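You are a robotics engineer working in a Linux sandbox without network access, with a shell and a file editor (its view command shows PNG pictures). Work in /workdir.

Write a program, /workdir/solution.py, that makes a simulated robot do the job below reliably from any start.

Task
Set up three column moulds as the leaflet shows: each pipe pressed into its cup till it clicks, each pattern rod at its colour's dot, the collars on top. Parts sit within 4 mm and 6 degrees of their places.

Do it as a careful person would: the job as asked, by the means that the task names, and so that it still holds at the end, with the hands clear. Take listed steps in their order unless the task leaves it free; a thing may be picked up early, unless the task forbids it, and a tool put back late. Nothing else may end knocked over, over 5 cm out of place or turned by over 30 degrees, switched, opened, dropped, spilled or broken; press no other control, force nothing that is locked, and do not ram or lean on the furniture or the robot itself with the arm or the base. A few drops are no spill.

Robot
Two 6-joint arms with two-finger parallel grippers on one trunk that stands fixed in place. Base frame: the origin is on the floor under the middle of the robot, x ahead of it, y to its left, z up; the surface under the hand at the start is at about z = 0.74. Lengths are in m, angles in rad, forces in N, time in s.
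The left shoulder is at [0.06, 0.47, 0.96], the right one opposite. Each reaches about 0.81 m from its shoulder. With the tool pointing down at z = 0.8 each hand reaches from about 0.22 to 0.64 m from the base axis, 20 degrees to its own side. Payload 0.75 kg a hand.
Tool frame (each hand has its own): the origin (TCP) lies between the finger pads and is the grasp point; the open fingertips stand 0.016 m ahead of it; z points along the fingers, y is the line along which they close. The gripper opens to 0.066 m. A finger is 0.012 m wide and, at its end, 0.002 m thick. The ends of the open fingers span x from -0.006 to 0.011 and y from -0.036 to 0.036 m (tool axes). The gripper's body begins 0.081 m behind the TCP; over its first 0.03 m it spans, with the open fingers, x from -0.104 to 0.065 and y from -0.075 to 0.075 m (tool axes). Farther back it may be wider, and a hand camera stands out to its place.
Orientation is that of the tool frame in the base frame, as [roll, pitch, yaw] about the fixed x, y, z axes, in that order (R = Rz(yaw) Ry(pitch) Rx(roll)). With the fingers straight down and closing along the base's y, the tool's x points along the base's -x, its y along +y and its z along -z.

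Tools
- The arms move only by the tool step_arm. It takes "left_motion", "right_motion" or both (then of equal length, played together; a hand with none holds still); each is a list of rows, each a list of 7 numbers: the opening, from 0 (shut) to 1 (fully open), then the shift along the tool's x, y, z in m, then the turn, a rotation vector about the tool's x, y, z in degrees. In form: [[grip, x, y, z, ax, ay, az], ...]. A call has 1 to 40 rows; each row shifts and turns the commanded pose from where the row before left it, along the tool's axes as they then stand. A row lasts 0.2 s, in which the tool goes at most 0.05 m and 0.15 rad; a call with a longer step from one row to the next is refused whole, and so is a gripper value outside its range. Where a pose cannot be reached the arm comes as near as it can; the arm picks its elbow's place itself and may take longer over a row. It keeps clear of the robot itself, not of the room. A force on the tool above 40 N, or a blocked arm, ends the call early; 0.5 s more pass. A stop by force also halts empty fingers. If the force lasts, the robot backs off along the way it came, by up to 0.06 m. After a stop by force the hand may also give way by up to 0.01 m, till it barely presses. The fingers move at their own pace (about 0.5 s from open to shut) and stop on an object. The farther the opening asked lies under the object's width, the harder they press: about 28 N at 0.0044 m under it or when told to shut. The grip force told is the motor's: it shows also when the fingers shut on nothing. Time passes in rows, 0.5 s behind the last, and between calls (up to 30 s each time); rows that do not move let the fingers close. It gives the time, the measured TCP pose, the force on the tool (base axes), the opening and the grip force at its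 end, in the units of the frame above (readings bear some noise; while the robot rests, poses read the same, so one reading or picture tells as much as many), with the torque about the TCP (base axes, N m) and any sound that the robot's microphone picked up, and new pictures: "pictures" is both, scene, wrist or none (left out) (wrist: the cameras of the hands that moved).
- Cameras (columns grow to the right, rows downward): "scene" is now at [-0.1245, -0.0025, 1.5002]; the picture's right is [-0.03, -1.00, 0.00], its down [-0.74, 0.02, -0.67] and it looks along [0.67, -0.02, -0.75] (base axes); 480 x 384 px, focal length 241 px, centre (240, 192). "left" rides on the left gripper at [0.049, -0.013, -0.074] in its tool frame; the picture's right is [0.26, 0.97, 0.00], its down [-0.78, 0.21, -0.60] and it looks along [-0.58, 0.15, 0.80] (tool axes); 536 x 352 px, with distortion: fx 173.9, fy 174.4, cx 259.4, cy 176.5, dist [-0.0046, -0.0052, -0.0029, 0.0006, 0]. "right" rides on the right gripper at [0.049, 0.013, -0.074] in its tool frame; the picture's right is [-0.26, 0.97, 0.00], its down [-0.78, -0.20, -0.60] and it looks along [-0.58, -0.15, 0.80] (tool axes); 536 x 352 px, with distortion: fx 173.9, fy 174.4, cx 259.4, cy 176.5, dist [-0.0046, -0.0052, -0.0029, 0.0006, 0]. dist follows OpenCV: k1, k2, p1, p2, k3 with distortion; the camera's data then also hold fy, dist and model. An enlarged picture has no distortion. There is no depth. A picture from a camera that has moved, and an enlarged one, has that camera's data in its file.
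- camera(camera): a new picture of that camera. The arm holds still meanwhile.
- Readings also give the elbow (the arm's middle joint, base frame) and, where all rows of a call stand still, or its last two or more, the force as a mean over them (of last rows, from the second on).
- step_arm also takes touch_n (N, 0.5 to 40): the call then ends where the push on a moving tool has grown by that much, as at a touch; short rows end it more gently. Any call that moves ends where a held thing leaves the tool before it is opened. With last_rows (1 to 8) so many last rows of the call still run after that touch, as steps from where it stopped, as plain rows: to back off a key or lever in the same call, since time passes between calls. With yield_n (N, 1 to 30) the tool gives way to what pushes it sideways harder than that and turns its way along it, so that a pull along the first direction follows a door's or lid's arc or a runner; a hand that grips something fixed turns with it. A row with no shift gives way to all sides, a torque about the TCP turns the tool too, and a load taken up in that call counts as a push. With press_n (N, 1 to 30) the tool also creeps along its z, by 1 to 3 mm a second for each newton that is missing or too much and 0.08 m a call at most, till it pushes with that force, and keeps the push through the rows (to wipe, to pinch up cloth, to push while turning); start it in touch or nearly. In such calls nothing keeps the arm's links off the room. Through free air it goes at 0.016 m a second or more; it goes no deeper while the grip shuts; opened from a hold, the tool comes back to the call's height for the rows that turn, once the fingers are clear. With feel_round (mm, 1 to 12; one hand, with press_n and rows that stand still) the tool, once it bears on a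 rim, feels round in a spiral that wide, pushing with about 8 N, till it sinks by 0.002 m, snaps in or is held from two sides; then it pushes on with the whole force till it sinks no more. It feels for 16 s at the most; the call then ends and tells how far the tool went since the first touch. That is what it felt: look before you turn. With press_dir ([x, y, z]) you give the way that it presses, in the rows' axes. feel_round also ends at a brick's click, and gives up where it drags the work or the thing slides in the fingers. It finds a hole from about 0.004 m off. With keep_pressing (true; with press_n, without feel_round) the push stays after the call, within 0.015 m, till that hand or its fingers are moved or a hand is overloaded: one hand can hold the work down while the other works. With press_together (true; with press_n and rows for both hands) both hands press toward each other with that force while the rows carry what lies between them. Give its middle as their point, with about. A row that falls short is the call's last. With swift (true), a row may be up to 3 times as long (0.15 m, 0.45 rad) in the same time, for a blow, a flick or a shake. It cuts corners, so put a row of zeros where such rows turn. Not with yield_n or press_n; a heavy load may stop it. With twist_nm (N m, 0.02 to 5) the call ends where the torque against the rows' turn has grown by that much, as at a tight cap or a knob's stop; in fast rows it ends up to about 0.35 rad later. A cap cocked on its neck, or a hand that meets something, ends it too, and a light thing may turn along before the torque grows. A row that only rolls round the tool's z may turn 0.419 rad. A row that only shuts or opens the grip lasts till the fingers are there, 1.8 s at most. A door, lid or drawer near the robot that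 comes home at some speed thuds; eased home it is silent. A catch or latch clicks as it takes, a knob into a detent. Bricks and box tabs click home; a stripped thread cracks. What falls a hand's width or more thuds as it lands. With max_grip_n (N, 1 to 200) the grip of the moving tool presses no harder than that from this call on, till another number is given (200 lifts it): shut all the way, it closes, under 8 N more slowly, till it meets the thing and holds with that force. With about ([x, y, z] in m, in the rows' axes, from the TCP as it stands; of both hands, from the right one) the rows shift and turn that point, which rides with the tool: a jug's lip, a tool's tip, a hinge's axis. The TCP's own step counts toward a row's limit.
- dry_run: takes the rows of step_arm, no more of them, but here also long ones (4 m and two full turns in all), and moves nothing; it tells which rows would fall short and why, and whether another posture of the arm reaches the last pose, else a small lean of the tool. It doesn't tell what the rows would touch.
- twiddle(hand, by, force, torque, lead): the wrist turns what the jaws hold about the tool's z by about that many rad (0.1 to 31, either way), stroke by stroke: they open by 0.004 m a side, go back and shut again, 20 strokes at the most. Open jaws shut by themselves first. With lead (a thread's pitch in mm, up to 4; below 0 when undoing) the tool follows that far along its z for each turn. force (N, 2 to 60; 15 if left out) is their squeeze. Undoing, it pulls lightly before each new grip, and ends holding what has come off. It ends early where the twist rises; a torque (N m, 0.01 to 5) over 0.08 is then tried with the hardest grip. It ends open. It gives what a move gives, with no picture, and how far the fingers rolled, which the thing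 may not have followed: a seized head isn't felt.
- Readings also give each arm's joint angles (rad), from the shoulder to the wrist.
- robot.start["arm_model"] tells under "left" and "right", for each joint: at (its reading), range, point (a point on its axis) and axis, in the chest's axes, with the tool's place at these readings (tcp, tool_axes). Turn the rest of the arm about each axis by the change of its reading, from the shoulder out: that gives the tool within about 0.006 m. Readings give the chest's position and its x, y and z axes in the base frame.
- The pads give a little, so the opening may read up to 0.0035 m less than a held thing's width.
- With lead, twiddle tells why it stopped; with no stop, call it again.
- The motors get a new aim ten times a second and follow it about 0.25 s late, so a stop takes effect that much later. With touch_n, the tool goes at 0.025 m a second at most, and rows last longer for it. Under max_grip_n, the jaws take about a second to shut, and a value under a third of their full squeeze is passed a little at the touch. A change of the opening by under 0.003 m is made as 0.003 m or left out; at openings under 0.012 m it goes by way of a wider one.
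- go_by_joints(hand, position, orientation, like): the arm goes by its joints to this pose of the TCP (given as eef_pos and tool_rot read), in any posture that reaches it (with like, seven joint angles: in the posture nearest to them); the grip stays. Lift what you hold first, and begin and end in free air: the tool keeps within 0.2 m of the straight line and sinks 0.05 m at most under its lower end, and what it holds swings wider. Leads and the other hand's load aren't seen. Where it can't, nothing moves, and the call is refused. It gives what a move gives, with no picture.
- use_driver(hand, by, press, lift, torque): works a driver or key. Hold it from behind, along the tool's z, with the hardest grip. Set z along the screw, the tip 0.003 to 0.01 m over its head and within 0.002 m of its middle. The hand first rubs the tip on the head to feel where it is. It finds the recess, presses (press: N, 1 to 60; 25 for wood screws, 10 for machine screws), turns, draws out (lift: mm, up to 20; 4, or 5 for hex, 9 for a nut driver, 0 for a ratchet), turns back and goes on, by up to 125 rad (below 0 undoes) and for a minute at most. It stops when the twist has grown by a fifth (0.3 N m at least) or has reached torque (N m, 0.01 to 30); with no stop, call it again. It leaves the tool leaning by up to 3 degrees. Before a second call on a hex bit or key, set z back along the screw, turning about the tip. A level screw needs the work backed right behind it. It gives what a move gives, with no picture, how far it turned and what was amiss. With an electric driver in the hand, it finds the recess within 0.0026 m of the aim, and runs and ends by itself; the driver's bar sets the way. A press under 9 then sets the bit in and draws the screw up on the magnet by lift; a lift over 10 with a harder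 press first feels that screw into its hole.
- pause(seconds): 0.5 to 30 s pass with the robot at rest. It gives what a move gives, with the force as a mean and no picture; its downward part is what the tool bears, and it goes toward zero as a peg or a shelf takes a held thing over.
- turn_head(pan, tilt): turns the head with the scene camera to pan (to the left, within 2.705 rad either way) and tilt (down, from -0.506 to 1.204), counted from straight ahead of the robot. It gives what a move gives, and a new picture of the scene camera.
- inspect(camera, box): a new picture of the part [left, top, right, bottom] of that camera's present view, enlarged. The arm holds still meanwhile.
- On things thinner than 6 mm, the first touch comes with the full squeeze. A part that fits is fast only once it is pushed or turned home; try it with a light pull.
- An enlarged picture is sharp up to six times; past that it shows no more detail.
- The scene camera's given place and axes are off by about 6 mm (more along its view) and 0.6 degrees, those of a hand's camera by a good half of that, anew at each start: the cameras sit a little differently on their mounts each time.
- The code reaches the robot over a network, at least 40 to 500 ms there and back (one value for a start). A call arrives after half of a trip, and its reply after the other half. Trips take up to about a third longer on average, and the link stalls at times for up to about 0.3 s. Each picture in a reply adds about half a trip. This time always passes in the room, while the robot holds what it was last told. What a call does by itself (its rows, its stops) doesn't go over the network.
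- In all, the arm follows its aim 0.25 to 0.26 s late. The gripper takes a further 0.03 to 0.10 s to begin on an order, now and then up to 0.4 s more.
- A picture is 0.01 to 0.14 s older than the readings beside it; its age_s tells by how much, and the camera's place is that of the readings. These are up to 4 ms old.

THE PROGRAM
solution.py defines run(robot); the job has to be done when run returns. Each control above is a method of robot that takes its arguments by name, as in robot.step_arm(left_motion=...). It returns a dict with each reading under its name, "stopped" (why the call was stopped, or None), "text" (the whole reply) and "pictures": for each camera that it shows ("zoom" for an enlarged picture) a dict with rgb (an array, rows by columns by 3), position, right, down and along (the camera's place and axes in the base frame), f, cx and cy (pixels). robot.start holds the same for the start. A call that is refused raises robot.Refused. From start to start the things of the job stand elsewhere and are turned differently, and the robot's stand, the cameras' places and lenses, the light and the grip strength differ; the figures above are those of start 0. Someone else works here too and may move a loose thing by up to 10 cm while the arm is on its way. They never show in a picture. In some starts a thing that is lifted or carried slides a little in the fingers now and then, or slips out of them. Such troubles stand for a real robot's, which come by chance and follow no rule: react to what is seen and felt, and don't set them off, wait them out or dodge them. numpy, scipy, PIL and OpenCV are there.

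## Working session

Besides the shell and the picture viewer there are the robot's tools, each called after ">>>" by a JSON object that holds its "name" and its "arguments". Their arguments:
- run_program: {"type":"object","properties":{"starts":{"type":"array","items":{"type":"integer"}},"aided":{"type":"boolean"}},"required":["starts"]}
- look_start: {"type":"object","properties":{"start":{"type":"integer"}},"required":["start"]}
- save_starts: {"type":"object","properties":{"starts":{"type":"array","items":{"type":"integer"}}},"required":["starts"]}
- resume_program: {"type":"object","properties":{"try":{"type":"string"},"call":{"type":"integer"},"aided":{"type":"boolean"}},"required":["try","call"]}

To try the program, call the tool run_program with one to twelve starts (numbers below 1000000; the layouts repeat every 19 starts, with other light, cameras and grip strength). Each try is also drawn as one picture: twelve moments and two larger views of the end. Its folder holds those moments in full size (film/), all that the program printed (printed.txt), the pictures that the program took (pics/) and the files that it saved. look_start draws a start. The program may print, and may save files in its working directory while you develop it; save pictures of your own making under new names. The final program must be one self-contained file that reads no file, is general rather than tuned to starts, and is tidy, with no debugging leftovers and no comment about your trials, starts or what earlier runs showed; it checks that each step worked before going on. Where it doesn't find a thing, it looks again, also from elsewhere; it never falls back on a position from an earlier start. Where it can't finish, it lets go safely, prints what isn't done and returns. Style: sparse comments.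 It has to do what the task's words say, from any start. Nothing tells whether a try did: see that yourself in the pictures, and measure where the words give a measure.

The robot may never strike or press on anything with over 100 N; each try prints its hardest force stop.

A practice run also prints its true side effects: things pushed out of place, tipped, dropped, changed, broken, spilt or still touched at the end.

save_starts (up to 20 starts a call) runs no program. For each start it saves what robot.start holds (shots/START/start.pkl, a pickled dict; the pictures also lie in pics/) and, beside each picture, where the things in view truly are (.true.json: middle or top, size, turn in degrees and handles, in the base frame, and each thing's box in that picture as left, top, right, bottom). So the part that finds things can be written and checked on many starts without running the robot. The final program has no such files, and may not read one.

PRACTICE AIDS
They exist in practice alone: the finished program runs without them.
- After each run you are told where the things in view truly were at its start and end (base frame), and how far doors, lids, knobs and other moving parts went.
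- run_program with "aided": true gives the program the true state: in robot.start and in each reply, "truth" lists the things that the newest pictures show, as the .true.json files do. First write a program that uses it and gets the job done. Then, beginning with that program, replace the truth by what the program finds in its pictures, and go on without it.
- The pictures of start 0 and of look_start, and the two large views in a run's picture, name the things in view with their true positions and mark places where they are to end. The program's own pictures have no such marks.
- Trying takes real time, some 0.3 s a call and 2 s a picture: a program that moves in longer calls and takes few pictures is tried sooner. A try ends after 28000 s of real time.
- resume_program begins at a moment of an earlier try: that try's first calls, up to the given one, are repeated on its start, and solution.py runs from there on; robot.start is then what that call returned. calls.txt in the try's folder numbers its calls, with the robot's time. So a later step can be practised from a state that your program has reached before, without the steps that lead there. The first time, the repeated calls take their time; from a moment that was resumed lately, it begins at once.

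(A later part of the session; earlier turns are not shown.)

```bash
cd /workdir && cat src/a_geometry.py src/b_shapes.py
```

```text
"""Sets up three column moulds: cups into the board, pipes into the cups, rods by colour, collars on top."""
from contextlib import suppress
from functools import lru_cache
from itertools import permutations, product

import cv2
import numpy as np
from numpy.linalg import inv, norm
from scipy.spatial import ConvexHull, cKDTree
from scipy.spatial.transform import Rotation

MM, DEG = 1e-3, np.pi / 180
TABLE, UP = 0.74, np.array([0.0, 0.0, 1.0])


class Setback(Exception):
    """A step did not work out and has to be planned anew."""


# ---------------------------------------------------------------- geometry

def turn(axis, by):
    i, j = (axis + 1) % 3, (axis + 2) % 3
    T = np.zeros(np.shape(by) + (4, 4))
    T[..., axis, axis] = T[..., 3, 3] = 1
    T[..., i, i] = T[..., j, j] = np.cos(by)
    T[..., j, i] = np.sin(by)
    T[..., i, j] = -np.sin(by)
    return T


def shift(x=0.0, y=0.0, z=0.0):
    T = np.eye(4)
    T[:3, 3] = x, y, z
    return T


def twist(d):
    T = shift(*d[:3])
    T[:3, :3] = Rotation.from_rotvec(d[3:]).as_matrix()
    return T


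def untwist(T):
    return np.r_[T[:3, 3], Rotation.from_matrix(T[:3, :3]).as_rotvec()]


def cross(a, b):
    return a[..., [1, 2, 0]] * b[..., [2, 0, 1]] - a[..., [2, 0, 1]] * b[..., [1, 2, 0]]


def adjoint(T):
    A = np.zeros((6, 6))
    A[:3, :3] = A[3:, 3:] = T[:3, :3]
    A[:3, 3:] = cross(T[:3, 3], T[:3, :3].T).T
    return A


def carry(T, points):
    return points @ T[:3, :3].T + T[:3, 3]


def unit(v):
    return v / (norm(v, axis=-1, keepdims=True) + 1e-12)


def angle(a, b):
    return np.arctan2(norm(cross(a, b)), a @ b)


@lru_cache(None)
def circle(count):
    a = (np.arange(count) + 0.5) * 2 * np.pi / count
    return np.c_[np.cos(a), np.sin(a), 0 * a]


class Solid:
    """A convex body, given by its corners."""

    def __init__(self, corners):
        self.corners = np.array(corners, float)
        self.hull = ConvexHull(self.corners)
        self.planes = np.unique(self.hull.equations.round(7), axis=0)

    def outline(self, eye):
        front = self.hull.equations @ [*eye, 1] > 0
        faces, sides = np.nonzero(front[:, None] & ~front[self.hull.neighbors])
        return [self.corners[np.delete(self.hull.simplices[face], side)] for face, side in zip(faces, sides)]

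    def distance(self, points):
        return (self.planes[:, :3] @ points.T + self.planes[:, 3:]).max(0)

    def hides(self, eye, points, margin):
        near = self.planes[:, :3] @ eye[:, None] + self.planes[:, 3:] - margin
        far = self.planes[:, :3] @ points.T + self.planes[:, 3:] - margin
        crossing = near / np.where(near == far, 1e-12, near - far)
        enter = np.where(near > 0, np.where(far > 0, 2, crossing), 0).max(0)
        leave = np.where((near <= 0) & (far > 0), crossing, 1).min(0)
        return enter < leave


def loft(*sections):
    """A solid through rectangles (z, x range, y range) in mm."""
    return Solid([(x * MM, y * MM, z * MM) for z, xs, ys in sections for x in xs for y in ys])


def block(xs, ys, zs):
    return loft(*[(z, xs, ys) for z in zs])


def drum(radius, low, high):
    return Solid(np.vstack([circle(16) * radius * 1.01 + [0, 0, z] for z in (low, high)]))


# ---------------------------------------------------------------- kinematics

AXES = (2, 1, 1, 2, 1, 2)
OFFSETS = ((0, 0, 0), (0, 0, 0), (0.0596, 0, 0.3), (0, 0, 0.3), (0, 0, 0), (0, 0, 0))
UPPER_ARM, FOREARM, HAND = np.hypot(0.0596, 0.3), 0.3, 0.2
KINK = np.arctan2(0.0596, 0.3)
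LOW = np.array([-2.0, -1.5, 0.375, -2.9, 0.25, -2.95])
HIGH = np.array([2.0, 1.19, 2.75, 2.9, 2.1, 2.95])


def links(q):
    """The frames of the six joints and the tool, seen from the shoulder."""
    frames = [np.eye(4)]
    for axis, offset, by in zip(AXES, OFFSETS, q):
        frames.append(frames[-1] @ shift(*offset) @ turn(axis, by))
    return np.array(frames[1:] + [frames[-1] @ shift(z=HAND)])


def joint_motions(frames, point):
    """What each joint does to a point that rides with the tool: 6 x 6, shift over turn."""
    axes = frames[np.arange(6), :3, AXES]
    return np.vstack([cross(axes, point - frames[:6, :3, 3]).T, axes.T])


def solve_joints(T):
    """Joint angles, elbow up, for tool poses seen from the shoulder; out of reach the elbow is past its limit."""
    wrist = T[..., :3, 3] - HAND * T[..., :3, 2]
    out, up = np.hypot(wrist[..., 0], wrist[..., 1]), wrist[..., 2]
    bend = np.arccos(np.clip((out ** 2 + up ** 2 - UPPER_ARM ** 2 - FOREARM ** 2) / (2 * UPPER_ARM * FOREARM), -1, 0.985))
    pan = np.arctan2(wrist[..., 1], wrist[..., 0])
    lean = np.arctan2(out, up) - np.arctan2(FOREARM * np.sin(bend), UPPER_ARM + FOREARM * np.cos(bend))
    M = turn(1, -lean - bend) @ turn(2, -pan) @ T
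    return np.stack([pan, lean - KINK, bend + KINK, np.arctan2(M[..., 1, 2], M[..., 0, 2]),
                     np.arccos(np.clip(M[..., 2, 2], -1, 1)), np.arctan2(M[..., 2, 1], -M[..., 2, 0])], -1)


def weight_torques(frames):
    elbow, wrist, tool = frames[2, :3, 3], frames[3, :3, 3], frames[6]
    masses = ((0.55 * elbow, 0.8, 2), (0.55 * wrist + 0.45 * elbow, 0.75, 3),
              (wrist + 0.09 * tool[:3, 2] - 0.012 * tool[:3, 0], 0.75, 6))
    return sum(-9.81 * mass * joint_motions(frames, at)[2] * (np.arange(6) < joints) for at, mass, joints in masses)
# ---------------------------------------------------------------- shapes

TINTS = {"dark": (-.58, -.58, -.58), "white": (.4, .5, .77), "teal": (-.81, .5, .31), "wood": (.71, 0, -.71),
         "red": (.81, -.41, -.41), "blue": (-.62, -.15, .77), "yellow": (.5, .3, -.81)}
COLOURS = ("red", "blue", "yellow")
BOARD_HALF, BOARD_TOP = np.array([53, 135]) * MM, 18.5 * MM
SLOTS = np.array([(8, 88), (8, 0), (8, -88)]) * MM
DOTS = np.array([(-39, 88), (-39, 0), (-39, -88)]) * MM


def curve(points, tangents, inside, tint, main=True):
    """Rows of point, tangent, a point on the tinted side, tint, whether it is a sure edge, and the worth of a reversed one."""
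    rows = np.empty((len(points), 14))
    rows[:, :3], rows[:, 3:6], rows[:, 6:] = points, tangents, (*inside, *TINTS[tint], main, 0)
    return rows


@lru_cache(None)
def ring(radius, centre, count, tint, main=True, inside=None):
    e = circle(count)
    return curve(radius * e + centre, e[:, [1, 0, 2]] * [-1, 1, 0], centre if inside is None else inside, tint, main)


def segment(a, b, count, inside, tint, main=True):
    a, b = np.array(a), np.array(b)
    return curve(a + np.outer((np.arange(count) + 0.5) / max(count, 1), b - a), unit(b - a), inside, tint, main)


def flanks(eye, radius, low, high, count, tint, main=True):
    away = np.hypot(*eye[:2])
    if away <= radius:
        return []
    angles = np.arctan2(eye[1], eye[0]) + np.array([1, -1]) * np.arccos(radius / away)
    return [segment((x, y, low), (x, y, high), count, (0, 0, (low + high) / 2), tint, main)
            for x, y in zip(radius * np.cos(angles), radius * np.sin(angles))]


def dome(eye, radius, z, count, tint):
    centre = z * UP
    sight = unit(centre - eye)
    along = unit(UP - sight * sight[2])
    across, a = cross(sight, along), ((np.arange(count) + 0.5) / count - 0.5)[:, None] * np.pi
    return curve(centre + radius * (np.cos(a) * along + np.sin(a) * across), np.cos(a) * across - np.sin(a) * along, centre, tint)


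def cylinder(eye, radius, low, high, count, tint):
    curves = flanks(eye, radius, low, high, max(2, int(count * (high - low) / (6.3 * radius))), tint)
    front = circle(count) @ eye > radius
    for z, open_to_view in ((low, eye[2] < low), (high, eye[2] > high)):
        curves.append(ring(radius, (0, 0, z), count, tint, inside=(0, 0, (low + high) / 2))[front != open_to_view])
    return curves


def cup_edges(eye):
    lip = ring(26.7 * MM, (0, 0, 21.8 * MM), 56, "dark")[(circle(56) @ eye > 26 * MM + 0.12 * eye[2]) & (eye[2] > 0.04)]
    return cylinder(eye, 28.9 * MM, 0, 21.8 * MM, 64, "dark") + [lip]


def pipe_edges(eye):
    outline, bores = np.vstack(cylinder(eye, 25 * MM, 0, 0.1, 56, "white")), []
    # in the hand's shadow the white wall may be darker than what lies behind it
    outline[:, 13] = 0.6
    for z, open_to_view in ((0, eye[2] < 0), (0.1, eye[2] > 0.1)):
        if open_to_view:
            outline[outline[:, 2] == z, 13] = 0
            bores.append(ring(22 * MM, (0, 0, z), 40, "dark", False))
    return [outline] + bores


def collar_edges(eye):
    return cylinder(eye, 29 * MM, 8 * MM, 28 * MM, 64, "teal")


def rod_edges(eye, colour):
    shaft = np.vstack([np.zeros((0, 14))] + flanks(eye, 1.9 * MM, 25 * MM, 108 * MM, 10, "white", False))
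    shaft[:, 13] = 1
    knob = cylinder(eye, 6.8 * MM, 115 * MM, 133.3 * MM, 28, colour)[:-1] + [dome(eye, 7 * MM, 133.3 * MM, 16, colour)]
    return cylinder(eye, 20.9 * MM, 0, 3.8 * MM, 48, colour) + [shaft] + knob


def board_edges(eye, colours):
    curves = [ring(8.9 * MM, (*dot, BOARD_TOP), 24, colour) for dot, colour in zip(DOTS, colours)]
    corners = BOARD_HALF * [(1, 1), (-1, 1), (-1, -1), (1, -1)]
    for a, b in zip(corners, np.roll(corners, 1, 0)):
        middle, count = (a + b) / 2, int(norm(a - b) / 0.004)
        facing = (eye[:2] - middle) @ unit(middle) / norm(eye - [*middle, 0])
        if facing > 0.25:
            curves.append(segment((*a, 0), (*b, 0), count // 2, (0, 0, BOARD_TOP), "wood"))
            curves.append(segment((*a, BOARD_TOP), (*b, BOARD_TOP), count // 2, (0, 0, BOARD_TOP), "white", False))
        else:
            curves.append(segment((*a, BOARD_TOP), (*b, BOARD_TOP), count if facing < 0 else 0, (0, 0, BOARD_TOP), "wood"))
    return curves


def finger_edges(eye, opening):
    rows = []
    for side, solid in FINGERS[:2]:
        move = np.array([0, side * (opening - FULL_OPENING) / 2, 0])
        rows += [segment(a + move, b + move, int(norm(a - b) / 0.0015), solid.corners.mean(0) + move, "dark")
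                 for a, b in solid.outline(eye - move)]
    return [part[part[:, 2] > -0.022] for part in rows]


def skin(radius, low, high):
    rings = [circle(int(radius / 0.002) + 3) * radius + [0, 0, z] for z in np.linspace(low, high, int((high - low) / 0.012) + 2)]
    return np.vstack(rings + [(0, 0, low), (0, 0, high)])


class Shape:
    """What a kind of thing looks like, the room it takes, and the ways it can lie on the table."""

    def __init__(self, name, tint, edges, solids, points, rests=(), sections=()):
        self.name, self.tint, self.edges, self.solids, self.points = name, tint, edges, solids, points
        self.rests, self.sections = rests, sections
        self.middle = (points.min(0) + points.max(0)) / 2
        self.size = np.ptp(points, axis=0).max() / 2

    def width(self, z):
        return next(2 * radius for radius, _, high in self.sections if z < high)


def round_shape(name, tint, edges, parts, pitches):
    parts = np.array(parts) * MM
    points = np.vstack([skin(max(radius, 7 * MM), low, high) for radius, low, high in parts])
    rests = []
    for pitch, headings in pitches:
        T = turn(1, pitch * DEG) @ shift(z=-parts[:, 2].max() / 2)
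        low = min(T[2, 2] * z + T[2, 3] - radius * abs(T[2, 0]) for radius, *ends in parts for z in ends)
        rests.append([shift(z=TABLE - low) @ turn(2, a * DEG) @ T for a in headings])
    return Shape(name, tint, edges, [drum(*part) for part in parts], points, rests, parts)


def board_shape(colours=()):
    top = np.array(list(product(np.linspace(-1, 1, 10), np.linspace(-1, 1, 24), [1]))) * [*BOARD_HALF, BOARD_TOP]
    return Shape("board", "wood", lambda eye: board_edges(eye, colours), [Solid(np.vstack([top, top * [1, 1, 0]]))], top,
                 [[shift(z=TABLE) @ turn(2, a * DEG) for a in range(-24, 25, 4)]])


HALF_TURN, FULL_TURN = range(0, 180, 12), range(0, 360, 12)
CUP = round_shape("cup", "dark", cup_edges, [(29, 0, 22)], [(0, [0]), (90, FULL_TURN), (180, [0])])
PIPE = round_shape("pipe", "white", pipe_edges, [(25, 0, 100)], [(0, [0]), (90, HALF_TURN)])
COLLAR = round_shape("collar", "teal", collar_edges, [(21.5, 0, 8), (29, 8, 28)], [(0, [0]), (90, FULL_TURN), (180, [0])])
RODS = [round_shape("rod", colour, lambda eye, colour=colour: rod_edges(eye, colour),
                    [(21, 0, 4), (2, 4, 115), (7, 115, 140)], [(0, [0]), (96, FULL_TURN)]) for colour in COLOURS]

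RECESS_SHADOW = drum(34 * MM, 10 * MM, 25 * MM)

FULL_OPENING = 0.066
FINGER = [((16, (-1.8, 8), (33, 35)), (-40, (-21.6, 19), (38.3, 60))),
          ((-40, (-21.6, 19), (38.3, 60)), (-48, (-24, 25), (39, 64)), (-58, (-25, 28), (40, 62)), (-75, (-18, 21), (41, 58)))]
FINGERS = [(side, loft(*[(z, xs, side * np.array(ys)) for z, xs, ys in piece])) for piece in FINGER for side in (1, -1)]
HAND_BODY = [block((-35, 28), (-75, 75), (-106, -75)), block((20, 66), (-22, 22), (-96, -72)),
             block((-114, -35), (-22, 22), (-140, -92)), block((-37, 28), (-30, 30), (-215, -106))]
HAND_CORNERS = np.vstack([solid.corners for solid in HAND_BODY])
LINK_BODIES = [(3, block((-40, 40), (-40, 40), (-100, 30))), (2, block((-30, 30), (-30, 30), (-30, 200))),
               (1, loft((0, (-40, 40), (-40, 40)), (300, (-30, 90), (-35, 35))))]


def finger_solids(tool, opening):
    return [(solid, tool @ shift(y=side * (opening - FULL_OPENING) / 2)) for side, solid in FINGERS]


def arm_solids(frames, opening):
    return (finger_solids(frames[6], opening) + [(solid, frames[6]) for solid in HAND_BODY]
            + [(solid, frames[joint]) for joint, solid in LINK_BODIES])
```

```bash
cd /workdir && cat src/c_belief.py src/d_vision.py src/e_arm.py
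```

```text
# ---------------------------------------------------------------- one Kalman filter over all poses

def spread(millimetres, degrees, about=np.eye(4)):
    """Covariance of a twist whose errors are independent in the frame `about`."""
    A = adjoint(about) * np.r_[np.ones(3) * millimetres * MM, np.ones(3) * degrees * DEG]
    return A @ A.T


class Belief:
    def __init__(self):
        self.cov = np.zeros((0, 0))
        self.owners = []

    def claim(self, owner, cov):
        index = slice(len(self.cov), len(self.cov) + len(cov))
        self.cov = np.pad(self.cov, (0, len(cov)))
        self.cov[index, index] = cov
        self.owners.append(owner)
        return index

    def transform(self, index, rows):
        self.cov[index] = rows @ self.cov
        self.cov[:, index] = self.cov @ rows.T

    def update(self, J, information, pull):
        gain = self.cov @ J.T @ inv(np.eye(len(J)) + information @ J @ self.cov @ J.T)
        self.cov -= gain @ information @ J @ self.cov
        self.cov = (self.cov + self.cov.T) / 2
        change = gain @ pull
        for owner in self.owners:
            owner.correct(change[owner.index])


class Frame:
    """An uncertain pose, relative to a parent frame or to the base."""

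    def __init__(self, belief, parent, local, cov):
        self.belief, self.parent, self.local = belief, parent, local
        self.index = belief.claim(self, cov)

    @property
    def pose(self):
        return self.parent.pose @ self.local if self.parent else self.local

    def correct(self, change):
        self.local = self.local @ twist(change)

    def jacobian(self):
        J = self.parent.jacobian() if self.parent else np.zeros((6, len(self.belief.cov)))
        J[:, self.index] += adjoint(self.pose)
        return J

    def jacobian_from(self, other):
        return adjoint(inv(self.pose)) @ (self.jacobian() - (other.jacobian() if other else 0))

    def loosen(self, cov):
        self.belief.cov[self.index, self.index] += cov

    def put(self, parent, local, cov):
        self.parent, self.local = parent, local
        self.belief.cov[self.index] = self.belief.cov[:, self.index] = 0
        self.loosen(cov)
# ---------------------------------------------------------------- pictures

def colour_mask(rgb, tint):
    """Pixels of a tint, in a picture scaled so that the table is (1, 1, 1)."""
    r, g, b = np.moveaxis(rgb, -1, 0)
    top, bottom = rgb.max(-1), rgb.min(-1)
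    return {"dark": lambda: top < 0.55, "white": lambda: (bottom > 0.85) & (bottom > 0.8 * top) & (top > 1.05),
            "teal": lambda: (r < 0.7 * g) & (b < 1.1 * g) & (b > 0.6 * g), "wood": lambda: (b < 0.72 * r) & (g > 0.68 * r) & (r > 0.8),
            "red": lambda: np.maximum(g, b) < 0.6 * r, "blue": lambda: (r < 0.65 * b) & (g < 0.85 * b),
            "yellow": lambda: (b < 0.45 * r) & (g > 0.65 * r), "table": lambda: (bottom > 0.82 * top) & (bottom > 0.5) & (top < 1.3)}[tint]()


def sample(image, uv, method=cv2.INTER_NEAREST):
    values = cv2.remap(image, uv.reshape(len(uv), -1, 2).astype(np.float32, copy=False), None, method)
    return values.reshape(uv.shape[:-1] + image.shape[2:])


def stitch(pictures):
    """One picture from enlarged parts of the same view."""
    f = pictures[0]["f"]
    corners = np.vstack([(np.array([(0, 0), p["rgb"].shape[1::-1]]) - [p["cx"], p["cy"]]) * f / p["f"] for p in pictures])
    low, size = corners.min(0), np.ptp(corners, axis=0).astype(int)
    rgb = np.zeros((size[1], size[0], 3), np.uint8)
    for p in pictures:
        move = (0.5 - np.array([p["cx"], p["cy"]])) * f / p["f"] - low - 0.5
        cv2.warpAffine(p["rgb"], np.c_[np.eye(2) * f / p["f"], move], tuple(size), rgb, cv2.INTER_CUBIC, cv2.BORDER_TRANSPARENT)
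    return {"rgb": rgb, "f": f, "cx": -low[0], "cy": -low[1]}


class View:
    def __init__(self, picture, camera):
        self.rgb, self.camera = picture["rgb"].astype(np.float32), camera
        self.size = np.array(self.rgb.shape[1::-1])
        self.focal = np.array([picture["f"], picture.get("fy", picture["f"])])
        self.centre = np.array([picture["cx"], picture["cy"]]) - 0.5
        self.dist = picture.get("dist")
        self.slopes = {}

    def pixels(self, points):
        x = points[..., :2] / np.maximum(points[..., 2:], 1e-3)
        if self.dist is not None:
            k1, k2, p1, p2 = self.dist[:4]
            r2 = np.minimum(x * x @ [[1], [1]], 4)
            x = x * (1 + k1 * r2 + k2 * r2 * r2 + x @ [[2 * p2], [2 * p1]]) + r2 * [p2, p1]
        return x * self.focal + self.centre

    def project(self, points):
        return self.pixels(carry(inv(self.camera.pose), points))

    def holds(self, uv):
        return ((uv >= 4) & (uv <= self.size - 5)).all(-1)

    def hidden(self, points, solids, margin=1.5 * MM):
        eye, hidden = self.camera.pose[:3, 3], np.zeros(len(points), bool)
        for solid, T in solids:
            back = inv(T)
            hidden |= solid.hides(carry(back, eye), carry(back, points), margin)
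        return hidden

    def match(self, uv, edges, blur):
        """How well the picture's slopes agree with the edges, for many placings uv of them."""
        if blur not in self.slopes:
            soft = cv2.GaussianBlur(self.rgb, (0, 0), blur) * blur / 8
            self.slopes[blur] = cv2.Sobel(soft, -1, 1, 0), cv2.Sobel(soft, -1, 0, 1)
        fall = sum(np.einsum("pec,ec->pe", sample(slope, uv), (-edges.tint * normal[:, None]).astype(np.float32))
                   for slope, normal in zip(self.slopes[blur], edges.normal.T))
        return 1.3 * (1 - 7 / (7 + np.maximum(fall, -edges.reverse * fall))).mean(1)

    def nearest_edges(self, edges, reach):
        """Offset along each normal to the best edge near by, and its contrast."""
        steps = np.arange(-reach - 1, reach + 1.1, 0.5)
        across = edges.normal[:, ::-1] * [1, -1]
        line = edges.uv + steps[:, None, None] * edges.normal
        profile = sum(sample(self.rgb, line + k * across, cv2.INTER_CUBIC) for k in (-1, 0, 1)) / 3
        fall = np.einsum("sec,ec->se", profile[:-2] - profile[2:], edges.tint)
        fall = np.maximum(fall, -edges.reverse * fall)
        steps, before, here, after = steps[2:-2], fall[:-2], fall[1:-1], fall[2:]
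        peaks = np.where((here >= before) & (here > after), here, 0)
        best = (peaks * np.exp(-0.5 * (steps[:, None] / (reach + 0.5)) ** 2)).argmax(0), np.arange(len(edges.uv))
        bend = np.minimum(before - 2 * here + after, -1e-6)[best]
        return steps[best[0]] + np.clip(0.25 * (before - after)[best] / bend, -0.5, 0.5), peaks[best]


class Edges:
    """The edges that a shape at a pose would show in a view."""

    def __init__(self, view, shape, pose, solids=None):
        self.relative = T = inv(view.camera.pose) @ pose
        eye = inv(T)[:3, 3]
        rows = np.vstack(shape.edges(eye))
        self.whole = rows[:, 12].sum()
        if solids is not None:
            rows = rows[view.holds(view.pixels(carry(T, rows[:, :3]))) & ~view.hidden(carry(pose, rows[:, :3]), solids)]
        self.points, self.inside, self.tint, self.main = rows[:, :3], rows[:, 6:9], rows[:, 9:12], rows[:, 12] > 0
        self.reverse = rows[:, 13].astype(np.float32) * (solids is not None)
        outward = unit(cross(self.points - eye, rows[:, 3:6]))
        outward *= np.sign(((self.points - self.inside) * outward).sum(1))[:, None]
        seen, flat = carry(T, self.points), outward @ T[:2, :3].T
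        self.uv, self.normal = view.pixels(seen), unit(flat)
        self.scale = view.focal[0] / (np.maximum(seen[:, 2], 1e-3) * (norm(flat, axis=1) + 1e-9))
        self.motion = self.scale[:, None] * np.c_[outward, cross(self.points, outward)]

    def placings(self, view, twists, amounts):
        """The edges' pixels, to first order, for each row of amounts of the twists."""
        steps = twists[:, None, :3] + cross(twists[:, None, 3:], self.points)
        flow = (view.pixels(carry(self.relative, self.points + 1e-3 * steps)) - self.uv) * 1e3
        basis = np.vstack([flow.reshape(len(twists), -1), self.uv.ravel()]).astype(np.float32)
        return (np.c_[amounts, np.ones(len(amounts))].astype(np.float32) @ basis).reshape(len(amounts), -1, 2)


class Fit:
    """A shape fitted to a view, starting from a pose with the covariance `cov`."""

    def __init__(self, view, shape, pose, cov, solids):
        self.quality = self.share = 0
        edges = Edges(view, shape, pose, solids)
        if edges.main.sum() < 12:
            return
        change = self.coarse(view, edges, cov)
        for reach in (4, 3, 2, 2):
            edges = Edges(view, shape, pose @ twist(change), solids)
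            if edges.main.sum() < 12:
                return
            offset, contrast = view.nearest_edges(edges, reach)
            wanted, miss = offset + edges.motion @ change, offset
            for width in (1, 0.6, 0.4):
                weight = np.clip(contrast / 5 - 0.6, 0, 1) / (1 + (miss / (width * reach * 0.7)) ** 2) ** 2 / 0.5 ** 2
                self.information, self.pull = (edges.motion.T * weight) @ edges.motion, (edges.motion.T * weight) @ wanted
                change = cov @ np.linalg.solve(np.eye(6) + self.information @ cov, self.pull)
                miss = wanted - edges.motion @ change
        found = (contrast > 4) & (np.abs(miss) < np.clip(0.6 * MM * edges.scale, 0.8, 1.5))
        self.quality, self.share = found[edges.main].mean(), edges.main.sum() / edges.whole
        self.pose, self.change, self.edges, self.found, self.miss = pose @ twist(change), change, edges, found, miss
        self.temper(view, shape)
        scaled = np.linalg.solve(np.eye(6) + self.information @ cov, self.pull)
        self.surprise = np.sqrt(max(scaled @ cov @ scaled, 0))

    @staticmethod
    def coarse(view, edges, cov):
        values, vectors = np.linalg.eigh(cov)
        root = vectors * np.sqrt(np.maximum(values, 0))
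        _, sizes, modes = np.linalg.svd(edges.motion @ root / np.sqrt(len(edges.uv)), full_matrices=False)
        blur = 1.5 if sizes[0] < 5 else 3
        counts = np.minimum(np.round(3 * sizes[:3] / blur), (12, 10, 4)).astype(int)
        grid = np.array(list(product(*[np.linspace(-3, 3, 2 * n + 1) if n else [0] for n in counts])))
        twists = modes[:3] @ root.T
        score = view.match(edges.placings(view, twists, grid), edges, blur)
        return grid[np.argmax(score - 0.012 * (grid ** 2).sum(1))] @ twists

    def temper(self, view, shape):
        """Allow for errors that do not average out along the edges."""
        sight = inv(self.pose) @ view.camera.pose[:, 3] - [*shape.middle, 1]
        distance = norm(sight)
        error = 0.1 * MM + 0.1 * distance / view.focal[0]
        floor = spread(error / MM, error / shape.size / DEG, shift(*shape.middle))
        floor[:3, :3] += np.outer(sight[:3], sight[:3]) * (error / shape.size) ** 2
        damping = inv(np.eye(6) + self.information @ floor)
        self.information, self.pull = damping @ self.information, damping @ self.pull


def candidates(view, shape, rests, mask, region, count=16):
    """Poses at rest on the table where the picture looks most like the shape."""
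    step, found, mask = 5 * MM, [], mask.astype(np.float32)
    tile = step * (np.array(list(product(range(20), range(20), [0]))) - [9.5, 9.5, 0])
    for x, y in product(*[np.arange(low + 0.05, high + 0.05, 0.1) for low, high in region]):
        if sample(mask, view.project(tile * 1.6 + [x, y, TABLE + 0.01])).sum() < 3:
            continue
        for rest in sum(rests, []):
            pose = shift(x, y) @ rest
            edges = Edges(view, shape, pose)
            uv = edges.placings(view, np.c_[pose[:3, :3], np.zeros((3, 3))], tile)
            probes = np.flatnonzero(edges.main)[::5]
            rim, band = uv[:, probes], (edges.normal * edges.scale[:, None] * 3.5 * MM)[probes].astype(np.float32)
            likely = (sample(mask, rim - band) > sample(mask, rim + band)).mean(1) > 0.3
            if likely.any():
                score = view.match(uv[likely], edges, 1.5 if np.median(edges.scale) * step < 3 else 3)
                found.append((score.max(), shift(*tile[likely][score.argmax()]) @ pose))
    chosen = []
    for score, pose in sorted(found, key=lambda entry: -entry[0]):
        if score > 0.3 and len(chosen) < count and all(
                norm(carry(pose - other, shape.middle)) > 0.025 or pose[:3, 2] @ other[:3, 2] < 0.8 for other in chosen):
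            chosen.append(pose)
    return chosen
# ---------------------------------------------------------------- an arm: where it truly is, and how to move it

def camera_pose(picture):
    T = shift(*picture["position"])
    T[:3, :3] = Rotation.from_matrix(np.array([picture["right"], picture["down"], picture["along"]]).T).as_matrix()
    return T


STIFFNESS = np.array([80, 220, 300, 30, 80, 15])
SLACK, COUNT = 4e-3, 1.53e-3
PINCH = np.array([3, 0, 9]) * MM


def lag(q):
    """How far each joint sags past its command, and how far friction keeps it behind."""
    load = weight_torques(links(q))
    return (np.array([0, 0.8 + 2.75 * load[1], 8, 10 * load[3], 3.5, 0]) * 1e-3,
            np.array([4.7, 2.2 + 1.6 * abs(load[1]), 8, 2.3, 2.5, 4.4]) * 1e-3)


class Arm:
    def __init__(self, robot, belief, name):
        self.robot, self.belief, self.name = robot, belief, name
        self.side = 1 if name == "left" else -1
        self.shoulder = shift(0.06, 0.47 * self.side, 0.96)
        self.base = Frame(belief, None, self.shoulder, spread(4, 0.2))
        # joint reading errors: six lasting ones, and six that change with the posture
        self.errors = np.zeros(12)
        self.index = belief.claim(self, np.diag(np.repeat([1.2 * DEG, SLACK], 6) ** 2))
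        self.q = self.joints_in(robot.start)
        self.opening, self.grip, self.held, self.held_at = robot.start[name + "_opening"], 1.0, None, 0
        self.aim, self.sense, self.trim = self.q, np.zeros(6), np.zeros(6)
        mount = inv(self.pose) @ camera_pose(robot.start["pictures"][name])
        self.camera = Frame(belief, self, mount, spread((2.2, 2.2, 3), 0.3))

    def joints_in(self, reply):
        s = -self.side
        return np.delete(reply[self.name + "_joint angles"], 2) * [s, 1, 1, s, 1, s]

    def frames(self, q=None):
        return self.base.pose @ links((self.q if q is None else q) + self.errors[:6] + self.errors[6:])

    @property
    def pose(self):
        return self.frames()[6]

    def joints_for(self, T):
        return solve_joints(inv(self.base.pose) @ T) - self.errors[:6] - self.errors[6:]

    def correct(self, change):
        self.errors = self.errors + change

    def jacobian(self):
        J = self.base.jacobian()
        J[:, self.index] = np.tile(joint_motions(self.frames(), np.zeros(3)), 2)
        return J

    def take_readings(self, reply):
        q = self.joints_in(reply)
        kept = np.exp(-np.abs(q - self.q).max() / 0.5)
        passing = np.arange(self.index.start + 6, self.index.stop)
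        self.belief.transform(passing, kept * np.eye(len(self.belief.cov))[passing])
        self.belief.cov[passing, passing] += (1 - kept ** 2) * SLACK ** 2 + COUNT ** 2 / 4
        self.errors[6:] *= kept
        self.q, self.opening = q, reply[self.name + "_opening"]

    def solids(self, q=None):
        return arm_solids(self.frames(q), self.opening)

    def take_over(self):
        """Makes the robot's commanded pose a known one."""
        self.aim, self.sense, self.trim = self.q - lag(self.q)[0], np.zeros(6), np.zeros(6)
        T = self.shoulder @ links(self.aim)[6]
        angles = Rotation.from_matrix(T[:3, :3]).as_euler("xyz")
        with suppress(self.robot.Refused):
            self.take_readings(self.robot.go_by_joints(hand=self.name, position=T[:3, 3].tolist(), orientation=angles.tolist()))

    def send(self, aims):
        """Commands joint angles, a row each. Returns what was heard."""
        rows, heard = [], ""
        for aim in aims:
            while True:
                step = untwist(inv(links(self.aim)[6]) @ links(aim)[6])
                part = 1 / np.ceil(max(norm(step[:3]) / 0.046, norm(step[3:]) / 0.14, 1))
                reached = self.aim + part * (aim - self.aim)
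                step = untwist(inv(links(self.aim)[6]) @ links(reached)[6])
                rows.append([self.grip, *step[:3].tolist(), *(step[3:] / DEG).tolist()])
                self.aim = reached
                if part == 1:
                    break
        rows.append([self.grip] + [0] * 6)
        for first in range(0, len(rows), 40):
            reply = self.robot.step_arm(**{self.name + "_motion": rows[first:first + 40]})
            self.take_readings(reply)
            heard += str(reply.get("heard") or "")
            if reply["stopped"]:
                self.take_over()
                raise Setback(f"the {self.name} arm was stopped: {reply['stopped']}")
            if self.has_lost():
                self.take_over()
                raise Setback(f"a {self.held.shape.name} slipped out of the fingers")
        return heard

    def has_lost(self):
        return self.held and self.opening < 0.5 * self.held_at

    def lead(self, q):
        """The command that brings the joints to q against their sag and friction."""
        sag, friction = lag(q)
        return q - sag + friction * self.sense + self.trim

    def follow(self, path, stride=0.035, free=True):
        """Goes through joint angles; in free air it learns from how far it falls short."""
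        aims, q = [], self.q
        for target in path:
            step = target - q
            self.sense = np.where(np.abs(step) > 0.3 * COUNT, np.sign(step), self.sense)
            count = 1 + int(max(norm(links(target)[6, :3, 3] - links(q)[6, :3, 3]) / stride, np.abs(step).max() / (4 * stride)))
            for k in range(1, count + 1):
                self.trim *= np.exp(-np.abs(step).max() / count / 0.4)
                aims.append(self.lead(q + step * k / count))
            q = target
        heard = self.send(aims)
        if free:
            self.trim = np.clip(self.trim + 0.4 * (q - self.q), -0.012, 0.012)
        return heard

    def glide(self, *poses, stride=0.012, free=True):
        """Moves the tool along straight lines."""
        path = []
        for start, end in zip((self.pose, *poses), poses):
            step = untwist(inv(start) @ end)
            count = 1 + int(norm(step[:3]) / 0.03)
            path += [self.joints_for(start @ twist(step * k / count)) for k in range(1, count + 1)]
        return self.follow(np.clip(path, LOW - 0.02, HIGH + 0.02), stride, free)

    def press(self, force):
        """Bears straight down for a moment, through the give of the joints."""
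        frames = links(self.q)
        give = joint_motions(frames, carry(frames[6], PINCH))[:3].T @ (-force * UP) / STIFFNESS
        return self.send([self.lead(self.q) + part * give for part in (0.4, 0.7, 0.9, 1, 1, 1, 1, 0.4, 0)])

    def set_grip(self, opening):
        self.grip = float(np.clip(opening / FULL_OPENING, 0, 1))
        self.send([self.aim] * 2)
```

```bash
cd /workdir && cat src/f_world.py src/g_plan.py
```

```text
# ---------------------------------------------------------------- the things on the table

WORKSPACE = ((0.2, 0.84), (-0.76, 0.52))


def lying_spread(shape, pose, millimetres, degrees):
    """Covariance of a thing that rests on the table."""
    about = inv(pose) @ shift(*carry(pose, shape.middle))
    return spread((millimetres, millimetres, 0.15), (0.1, 0.1, degrees), about)


class Thing(Frame):
    def __init__(self, belief, shape):
        super().__init__(belief, None, np.eye(4), np.zeros((6, 6)))
        self.shape, self.known, self.hunted, self.slot = shape, False, False, None
        self.moves = self.doubts = 0

    @property
    def middle(self):
        return carry(self.pose, self.shape.middle)

    def solids(self):
        return [(solid, self.pose) for solid in self.shape.solids]

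    def lay(self, pose, millimetres, degrees):
        self.known, self.slot, self.doubts = True, None, 0
        self.put(None, pose, lying_spread(self.shape, pose, millimetres, degrees))

    def lose(self):
        self.known, self.hunted, self.slot = False, False, None
        self.put(None, self.pose, 0)


class World:
    def __init__(self, robot):
        self.robot, self.belief = robot, Belief()
        self.head = Frame(self.belief, None, camera_pose(robot.start["pictures"]["scene"]), np.zeros((6, 6)))
        self.eye = Frame(self.belief, self.head, np.eye(4), spread((4, 4, 7), 0.4))
        self.arms = [Arm(robot, self.belief, name) for name in ("left", "right")]
        self.board = Thing(self.belief, board_shape())
        self.dots, self.clutter, self.ghosts = (), np.zeros((0, 3)), []
        self.parts = [Thing(self.belief, shape) for shape in RODS + 3 * [COLLAR] + 3 * [CUP] + 3 * [PIPE]]

    def things(self, but=()):
        return [thing for thing in [self.board] + self.parts if thing.known and thing not in but]

    def missing(self):
        return [thing for thing in [self.board] + self.parts if not thing.known]

    def seated(self, slot, name):
        return next((thing for thing in self.things() if thing.slot == slot and thing.shape.name == name), None)

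    def seat(self, slot, shape):
        return self.board.pose @ shift(*SLOTS[slot], PARTS[shape.name].seat)

    def slot_under(self, thing):
        """The slot on whose axis a thing stands, if any."""
        off = norm(SLOTS - carry(inv(self.board.pose), thing.middle)[:2], axis=1)
        return int(off.argmin()) if off.min() < 0.012 and thing.pose[2, 2] > 0.9 else None

    def screens(self, view, but=()):
        """The solids that can hide something in a view."""
        solids = [solid for thing in self.things(but) for solid in thing.solids()]
        for arm in self.arms:
            own = view.camera is arm.camera
            solids += finger_solids(arm.pose, arm.opening) if own else arm.solids()
        return solids

    def fit_to(self, view, thing, slack=0):
        J, screens = thing.jacobian_from(view.camera), self.screens(view, [thing])
        if thing.shape is CUP and self.board.known:
            screens += [(RECESS_SHADOW, self.board.pose @ shift(*slot)) for slot in SLOTS]
        return Fit(view, thing.shape, thing.pose, J @ self.belief.cov @ J.T + slack, screens)

    def track(self, view, thing):
        """Corrects the estimate by a thing's edges. True: seen, False: not there, None: can't tell."""
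        for again in (False, True):
            fit = self.fit_to(view, thing)
            if fit.share < 0.2 or np.median(fit.edges.scale) * thing.shape.size < 7:
                return None
            if fit.quality < 0.55 or fit.surprise > 5 or fit.share < 0.45 and (fit.quality < 0.7 or fit.surprise > 3.5):
                return False if fit.share > 0.5 else None
            before = self.belief.cov.copy()
            self.belief.update(thing.jacobian_from(view.camera), fit.information, fit.pull)
            if again or norm(fit.change[3:5]) < 1.5 * DEG:
                return True
            self.belief.cov = before

    def follow_shift(self, view, thing, slacks):
        """Tracks a thing that may have shifted; a wider slack has to explain the picture clearly better."""
        best = -np.inf, slacks[0]
        for rank, slack in enumerate(slacks):
            fit = self.fit_to(view, thing, slack)
            if fit.share > 0.2 and (rank == 0 or fit.quality > 0.7):
                score = fit.quality - 0.1 * rank - 0.05 * max(fit.surprise - 2.5, 0)
                best = (score, slack) if score > best[0] else best
            if best[0] > 0.9 - 0.1 * rank:
                break
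        thing.loosen(best[1])
        return self.track(view, thing)

    def check_mount(self, view, arm):
        shape = Shape("fingers", "dark", lambda eye: finger_edges(eye, arm.opening), [],
                      np.array([(0, -0.033, 0), (0, 0.033, 0.016)]))
        J = adjoint(inv(arm.pose)) @ (arm.jacobian() - arm.camera.jacobian())
        fit = Fit(view, shape, arm.pose, J @ self.belief.cov @ J.T, [])
        if fit.quality > 0.7:
            self.belief.update(J, fit.information, fit.pull)
        return fit.quality > 0.7

    def table_scaled(self, view):
        spots = np.array(list(product(np.arange(0.28, 0.66, 0.01), np.arange(-0.5, 0.3, 0.01), [TABLE])))
        uv = view.project(spots)
        colours = sample(view.rgb, uv)[view.holds(uv) & ~view.hidden(spots, self.screens(view))]
        return cv2.blur(view.rgb, (3, 3)) / (np.median(colours, axis=0) if len(colours) else 100)

    def search(self, view):
        """Looks for all that is not known."""
        rgb, places = self.table_scaled(view), {}
        for least in (0.8, 0.62):
            for thing in [self.board] + self.parts:
                shape = thing.shape
                if thing.known:
                    continue
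                if shape not in places:
                    places[shape] = candidates(view, shape, shape.rests[:1] if shape in (CUP, COLLAR) else shape.rests, colour_mask(rgb, shape.tint), WORKSPACE)
                fits = [self.try_place(view, shape, pose) for pose in places[shape] if self.has_room(shape, pose, 6 * MM)]
                fits = [fit for fit in fits if fit.share > 0.4 and fit.quality > least and self.has_room(shape, fit.pose, 3 * MM)
                        and sum(norm(carry(fit.pose, shape.middle) - ghost) < 0.012 for ghost in self.ghosts) < 3]
                if fits:
                    best = max(fits, key=lambda fit: fit.quality + 0.2 * fit.share)
                    thing.lay(settled(shape, best.pose), 4, 4)
                    thing.known = bool(self.track(view, thing))
            if self.board.known and not self.dots:
                self.read_dots(view, rgb)

    def read_dots(self, view, rgb):
        seen = sample(rgb, view.project(carry(self.board.pose, np.c_[DOTS, np.full(3, BOARD_TOP)])))
        self.dots = max(permutations(COLOURS), key=lambda order: (unit(seen) * [TINTS[colour] for colour in order]).sum())
        self.board.shape = board_shape(self.dots)

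    def map_clutter(self, view):
        """Whatever else is not bare table: low in front, and a wall that leans back from where the leaflets stand."""
        xs, ys = np.arange(0.26, 0.9, 0.012), np.arange(-0.85, 0.65, 0.012)
        cells = np.array(list(product(xs, ys, [TABLE])))
        uv, rgb = view.project(cells), self.table_scaled(view)
        seen = view.holds(uv) & ~view.hidden(cells, self.screens(view), 10 * MM)
        bare = sample(colour_mask(rgb, "table").astype(np.float32), uv) > 0
        ahead = (cells[:, 0] > self.board.middle[0] + 0.08) & (np.abs(cells[:, 1] - self.board.middle[1]) < 0.1)
        covered = (seen & ~bare & ahead).reshape(len(xs), -1)
        foot = np.median(xs[covered.argmax(0)][covered.any(0)]) if covered.any() else xs[-1]
        taken = (seen & ~bare).reshape(len(xs), -1).astype(np.uint8)
        taken = cv2.morphologyEx(taken, cv2.MORPH_OPEN, np.ones((2, 2), np.uint8)) > 0
        low = cells[(taken & (xs < foot + 0.03)[:, None]).ravel()] + [0, 0, 0.03]
        behind = taken & ((xs > foot) & (xs < foot + 0.13))[:, None]
        wall = np.c_[xs[behind.argmax(0)] - 0.012, ys, np.full(len(ys), TABLE)][behind.sum(0) > 2]
        self.clutter = np.vstack([low] + [wall + [0.45 * z, 0, z] for z in np.arange(0, 0.29, 0.02)])

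    def try_place(self, view, shape, pose):
        J = adjoint(inv(pose)) @ view.camera.jacobian()
        return Fit(view, shape, pose, J @ self.belief.cov @ J.T + lying_spread(shape, pose, 3, 4), self.screens(view))

    def has_room(self, shape, pose, overlap, but=()):
        points = np.vstack([carry(pose, shape.points), carry(pose, shape.middle)])
        return all(solid.distance(carry(inv(T), points)).min() > -overlap for thing in self.things(but) for solid, T in thing.solids())


def settled(shape, pose):
    """The pose at rest on the table that is nearest to an estimate."""
    rest = min((poses[0] for poses in shape.rests), key=lambda T: abs(T[2, 2] - pose[2, 2]))
    axis = 2 if abs(rest[2, 2]) < 0.7 else 0
    rest = turn(2, np.arctan2(pose[1, axis], pose[0, axis]) - np.arctan2(rest[1, axis], rest[0, axis])) @ rest
    return shift(*carry(pose - rest, shape.middle)[:2]) @ rest
# ---------------------------------------------------------------- grasps and paths

class Part:
    """How a kind of part is held and fitted. Heights are in mm over the board's foot, or over the part's own."""

    def __init__(self, gape, grips, tilt, spare_grips, seat, mouth, clear):
        self.gape, self.seat, self.mouth, self.clear = np.array([gape, seat, mouth, clear]) * MM
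        self.holds = list(product(grips, range(0, tilt + 1, 10)))
        self.spare_holds = list(product(spare_grips, range(-165, 181, 15)))


PARTS = {"cup": Part(66, [17], 50, [11], seat=11.5, mouth=18.5, clear=18.5),
         "pipe": Part(62, [40, 55, 70, 85], 80, [25, 50], seat=16.5, mouth=33.5, clear=33.5),
         "rod": Part(36, [127], 80, [40, 70, 100, 127], seat=16.5, mouth=116.5, clear=116.5),
         "collar": Part(66, [19], 50, [17], seat=107, mouth=116.5, clear=156.5)}
SPINS = turn(2, np.arange(0, 360, 5) * DEG)
END_OVER_END = shift(z=0.1) @ turn(1, np.pi)


@lru_cache(None)
def holds_of(shape, spare):
    """Poses of the tool in a part's frame; the spare ones serve only to move or turn it on the table."""
    part = PARTS[shape.name]
    holds = [shift(z=height * MM) @ turn(1, np.pi - tilt * DEG) @ shift(*-PINCH)
             for height, tilt in part.holds + part.spare_holds * spare]
    return [hold for hold in holds if gap([(solid, hold) for solid in HAND_BODY], shape.points) > 12 * MM]


def strain(q):
    room = np.minimum(q - LOW, HIGH - q)
    cost = (1 - np.clip(room / [0.3, 0.12, 0.4, 0.4, 0.45, 0.3], 0, 1)) ** 2 @ [1, 1.5, 2.5, 1, 1.5, 1]
    return np.where(room.min(-1) > 0, cost + 0.12 * q[..., 3] ** 2 + 0.06 * q[..., 5] ** 2, np.inf)


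def gap(solids, points):
    near = points[norm(points - solids[0][1][:3, 3], axis=1) < 0.33]
    return min(solid.distance(carry(inv(T), near)).min() for solid, T in solids) if len(near) else 1.0


def headroom(solids):
    """Height over the table and over the robot's own platform."""
    corners = np.vstack([carry(T, solid.corners) for solid, T in solids])
    return np.minimum(corners[:, 2] - TABLE, np.maximum(corners[:, 0] - 0.2, corners[:, 2] - 0.84)).min()


def cloud(things):
    return np.vstack([np.zeros((0, 3))] + [carry(thing.pose, thing.shape.points) for thing in things])


class Site:
    """A place where a part is picked up or put down, with what stands around it."""

    def __init__(self, world, thing, pose, slot=None):
        part = PARTS[thing.shape.name]
        snug = [] if slot is None else [world.board] + [other for other in world.things([thing]) if other.slot == slot]
        self.pose, self.slot, self.gape, self.clutter = pose, slot, part.gape, world.clutter
        self.poses = pose @ (np.vstack([SPINS, END_OVER_END @ SPINS]) if thing.shape is PIPE else SPINS)
        self.rise = 0.025 if slot is None else part.clear - part.seat + 0.01
        self.others, self.snug = cloud(world.things([thing, *snug])), cloud(snug)
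        self.best = {}

    def stance(self, arm, hold):
        """The cost and the tool pose of the best way round to hold the part here."""
        key = arm, hold.tobytes()
        if key not in self.best:
            tools = self.poses @ hold
            lowest = (tools[:, 2, :3] @ HAND_CORNERS.T).min(1) + tools[:, 2, 3]
            tools = tools[(np.abs(tools[:, 2, 1]) < 0.6) & (lowest > TABLE)]
            q = arm.joints_for(tools)
            costs = np.maximum(strain(q), strain(arm.joints_for(shift(z=self.rise + 0.015) @ tools)))
            costs += 3 * tools[:, 2, 1] ** 2 + 0.2 * (1 + tools[:, 2, 2])
            best = np.inf, None
            for i in np.argsort(costs):
                if costs[i] >= best[0]:
                    break
                cost = costs[i] + self.crowding(arm_solids(arm.frames(q[i]), self.gape)[:-1])
                best = (cost, tools[i]) if cost < best[0] else best
            self.best[key] = best
        return self.best[key]

    def crowding(self, solids):
        tips = headroom(solids[:2])
        room = min(headroom(solids[2:]), gap(solids, self.others), gap(solids[4:], self.snug))
        if tips < -2 * MM or room < 3 * MM:
            return np.inf
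        return (4 * max(0, 1 - room / 0.022) ** 2 + 0.7 * max(0, 1 - gap(solids, self.clutter) / 0.015) ** 2
                + 0.4 * max(0, 1 - tips / 0.003))


def fitting_cost(arm, shape, hold):
    """A part is fitted best with an upright hand whose camera sees its lower end."""
    seen = carry(inv(hold @ arm.camera.local), circle(16) * 0.024)
    out = np.clip((np.abs(seen[:, 1]) / seen[:, 2] - 0.85) / 0.15, 0, 1).mean()
    return 1.5 * out + 1 + hold[2, 2]


def free_sites(world, thing, poses, count):
    """Places on bare table, near both shoulders and well apart from everything."""
    spots = np.array(list(product(np.arange(0.28, 0.6, 0.015), np.arange(-0.5, 0.4, 0.015))))
    taken = cKDTree(np.vstack([cloud(world.things([thing])), world.clutter])[:, :2])
    room = taken.query(spots)[0]
    reach = np.hypot(spots[:, 0] - 0.06, np.abs(spots[:, 1]) + 0.47)
    chosen = []
    for i in np.argsort(np.maximum(reach, 0.56) - 1.5 * np.minimum(room, 0.085)):
        if room[i] > 0.045 and len(chosen) < count and all(norm(spots[i] - other) > 0.5 / count for other in chosen):
            chosen.append(spots[i])
    poses = [shift(*spot) @ pose for spot, pose in product(chosen, poses)]
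    return [Site(world, thing, pose) for pose in poses if taken.query(carry(pose, thing.shape.points)[:, :2])[0].min() > 0.015]


def cheapest(world, thing, source, targets, bound=np.inf):
    """(cost, arm, hold, target) of the best move from a site; each target comes with the cost that is left from it."""
    best = bound, None, None, None
    for left, target in sorted(targets, key=lambda entry: entry[0]):
        fitted = target.slot is not None
        spare = not fitted and (target.pose[2, 2] < 0.9 or source.pose[2, 2] < 0.9 and thing.moves > 0)
        for arm, hold in product(world.arms, holds_of(thing.shape, spare)):
            cost = left + (fitting_cost(arm, thing.shape, hold) if fitted else 0)
            for site in (source, target):
                if cost < best[0]:
                    cost += site.stance(arm, hold)[0]
            best = (cost, arm, hold, target) if cost < best[0] else best
    return best


def plan_move(world, things, slot):
    """The next move toward filling a slot, if need be by way of the table, standing or lying."""
    best, move = np.inf, None
    routes = [(thing, Site(world, thing, thing.pose, world.slot_under(thing)),
               [(0, Site(world, thing, world.seat(slot, thing.shape), slot))]) for thing in things]
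    for rest, good_enough in ((None, 0), (0, 2), (1, 10)):
        for thing, source, targets in routes if best > good_enough else ():
            if rest is not None:
                poses = [turn(2, a * DEG) @ thing.shape.rests[rest][0] for a in range(0, 360, (360, 30)[rest])]
                targets += [(cheapest(world, thing, spot, targets, best)[0] + 1.5, spot)
                            for spot in free_sites(world, thing, poses, (10, 4)[rest])]
            cost, arm, hold, target = cheapest(world, thing, source, targets, best)
            if cost < best:
                best, move = cost, (thing, arm, hold, source, target)
    return move


def plan_path(world, arm, goal):
    """Joint angles that lead to a tool pose over the lowest level that is clear."""
    points, unseen = cloud(world.things([arm.held])), 0.13 * bool(world.missing())

    def room(q):
        frames = arm.frames(q)
        solids = arm_solids(frames, arm.opening)[:-1]
        if arm.held:
            solids += [(solid, frames[6] @ arm.held.local) for solid in arm.held.shape.solids]
        return min(max(headroom(solids) - unseen, min(headroom(solids), 0.01)), gap(solids, points), gap(solids, world.clutter) + 0.01)

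    def raised(T, level):
        heights = np.linspace(T[2, 3], level, 1 + int(np.ceil(max(level - T[2, 3], 0) / 0.04)))
        return [np.clip(arm.joints_for(shift(z=z - T[2, 3]) @ T), LOW, HIGH) for z in heights]

    best = -np.inf, None
    for level in np.arange(min(arm.pose[2, 3], goal[2, 3]), 1.16, 0.03):
        up, down = raised(arm.pose, level), raised(goal, level)[::-1]
        count = 3 + int(np.abs(down[0] - up[-1]) @ [0.6, 0.5, 0.4, 0.15, 0.25, 0.08] / 0.02)
        least = 0.028
        for q in np.linspace(up[-1], down[0], count):
            least = min(least, room(q))
            if least <= best[0]:
                break
        best = (least, up[1:] + down) if least > best[0] + 0.001 else best
        if least >= 0.028:
            break
    if best[0] < 0.003:
        raise Setback("no clear way")
    return best[1]
```

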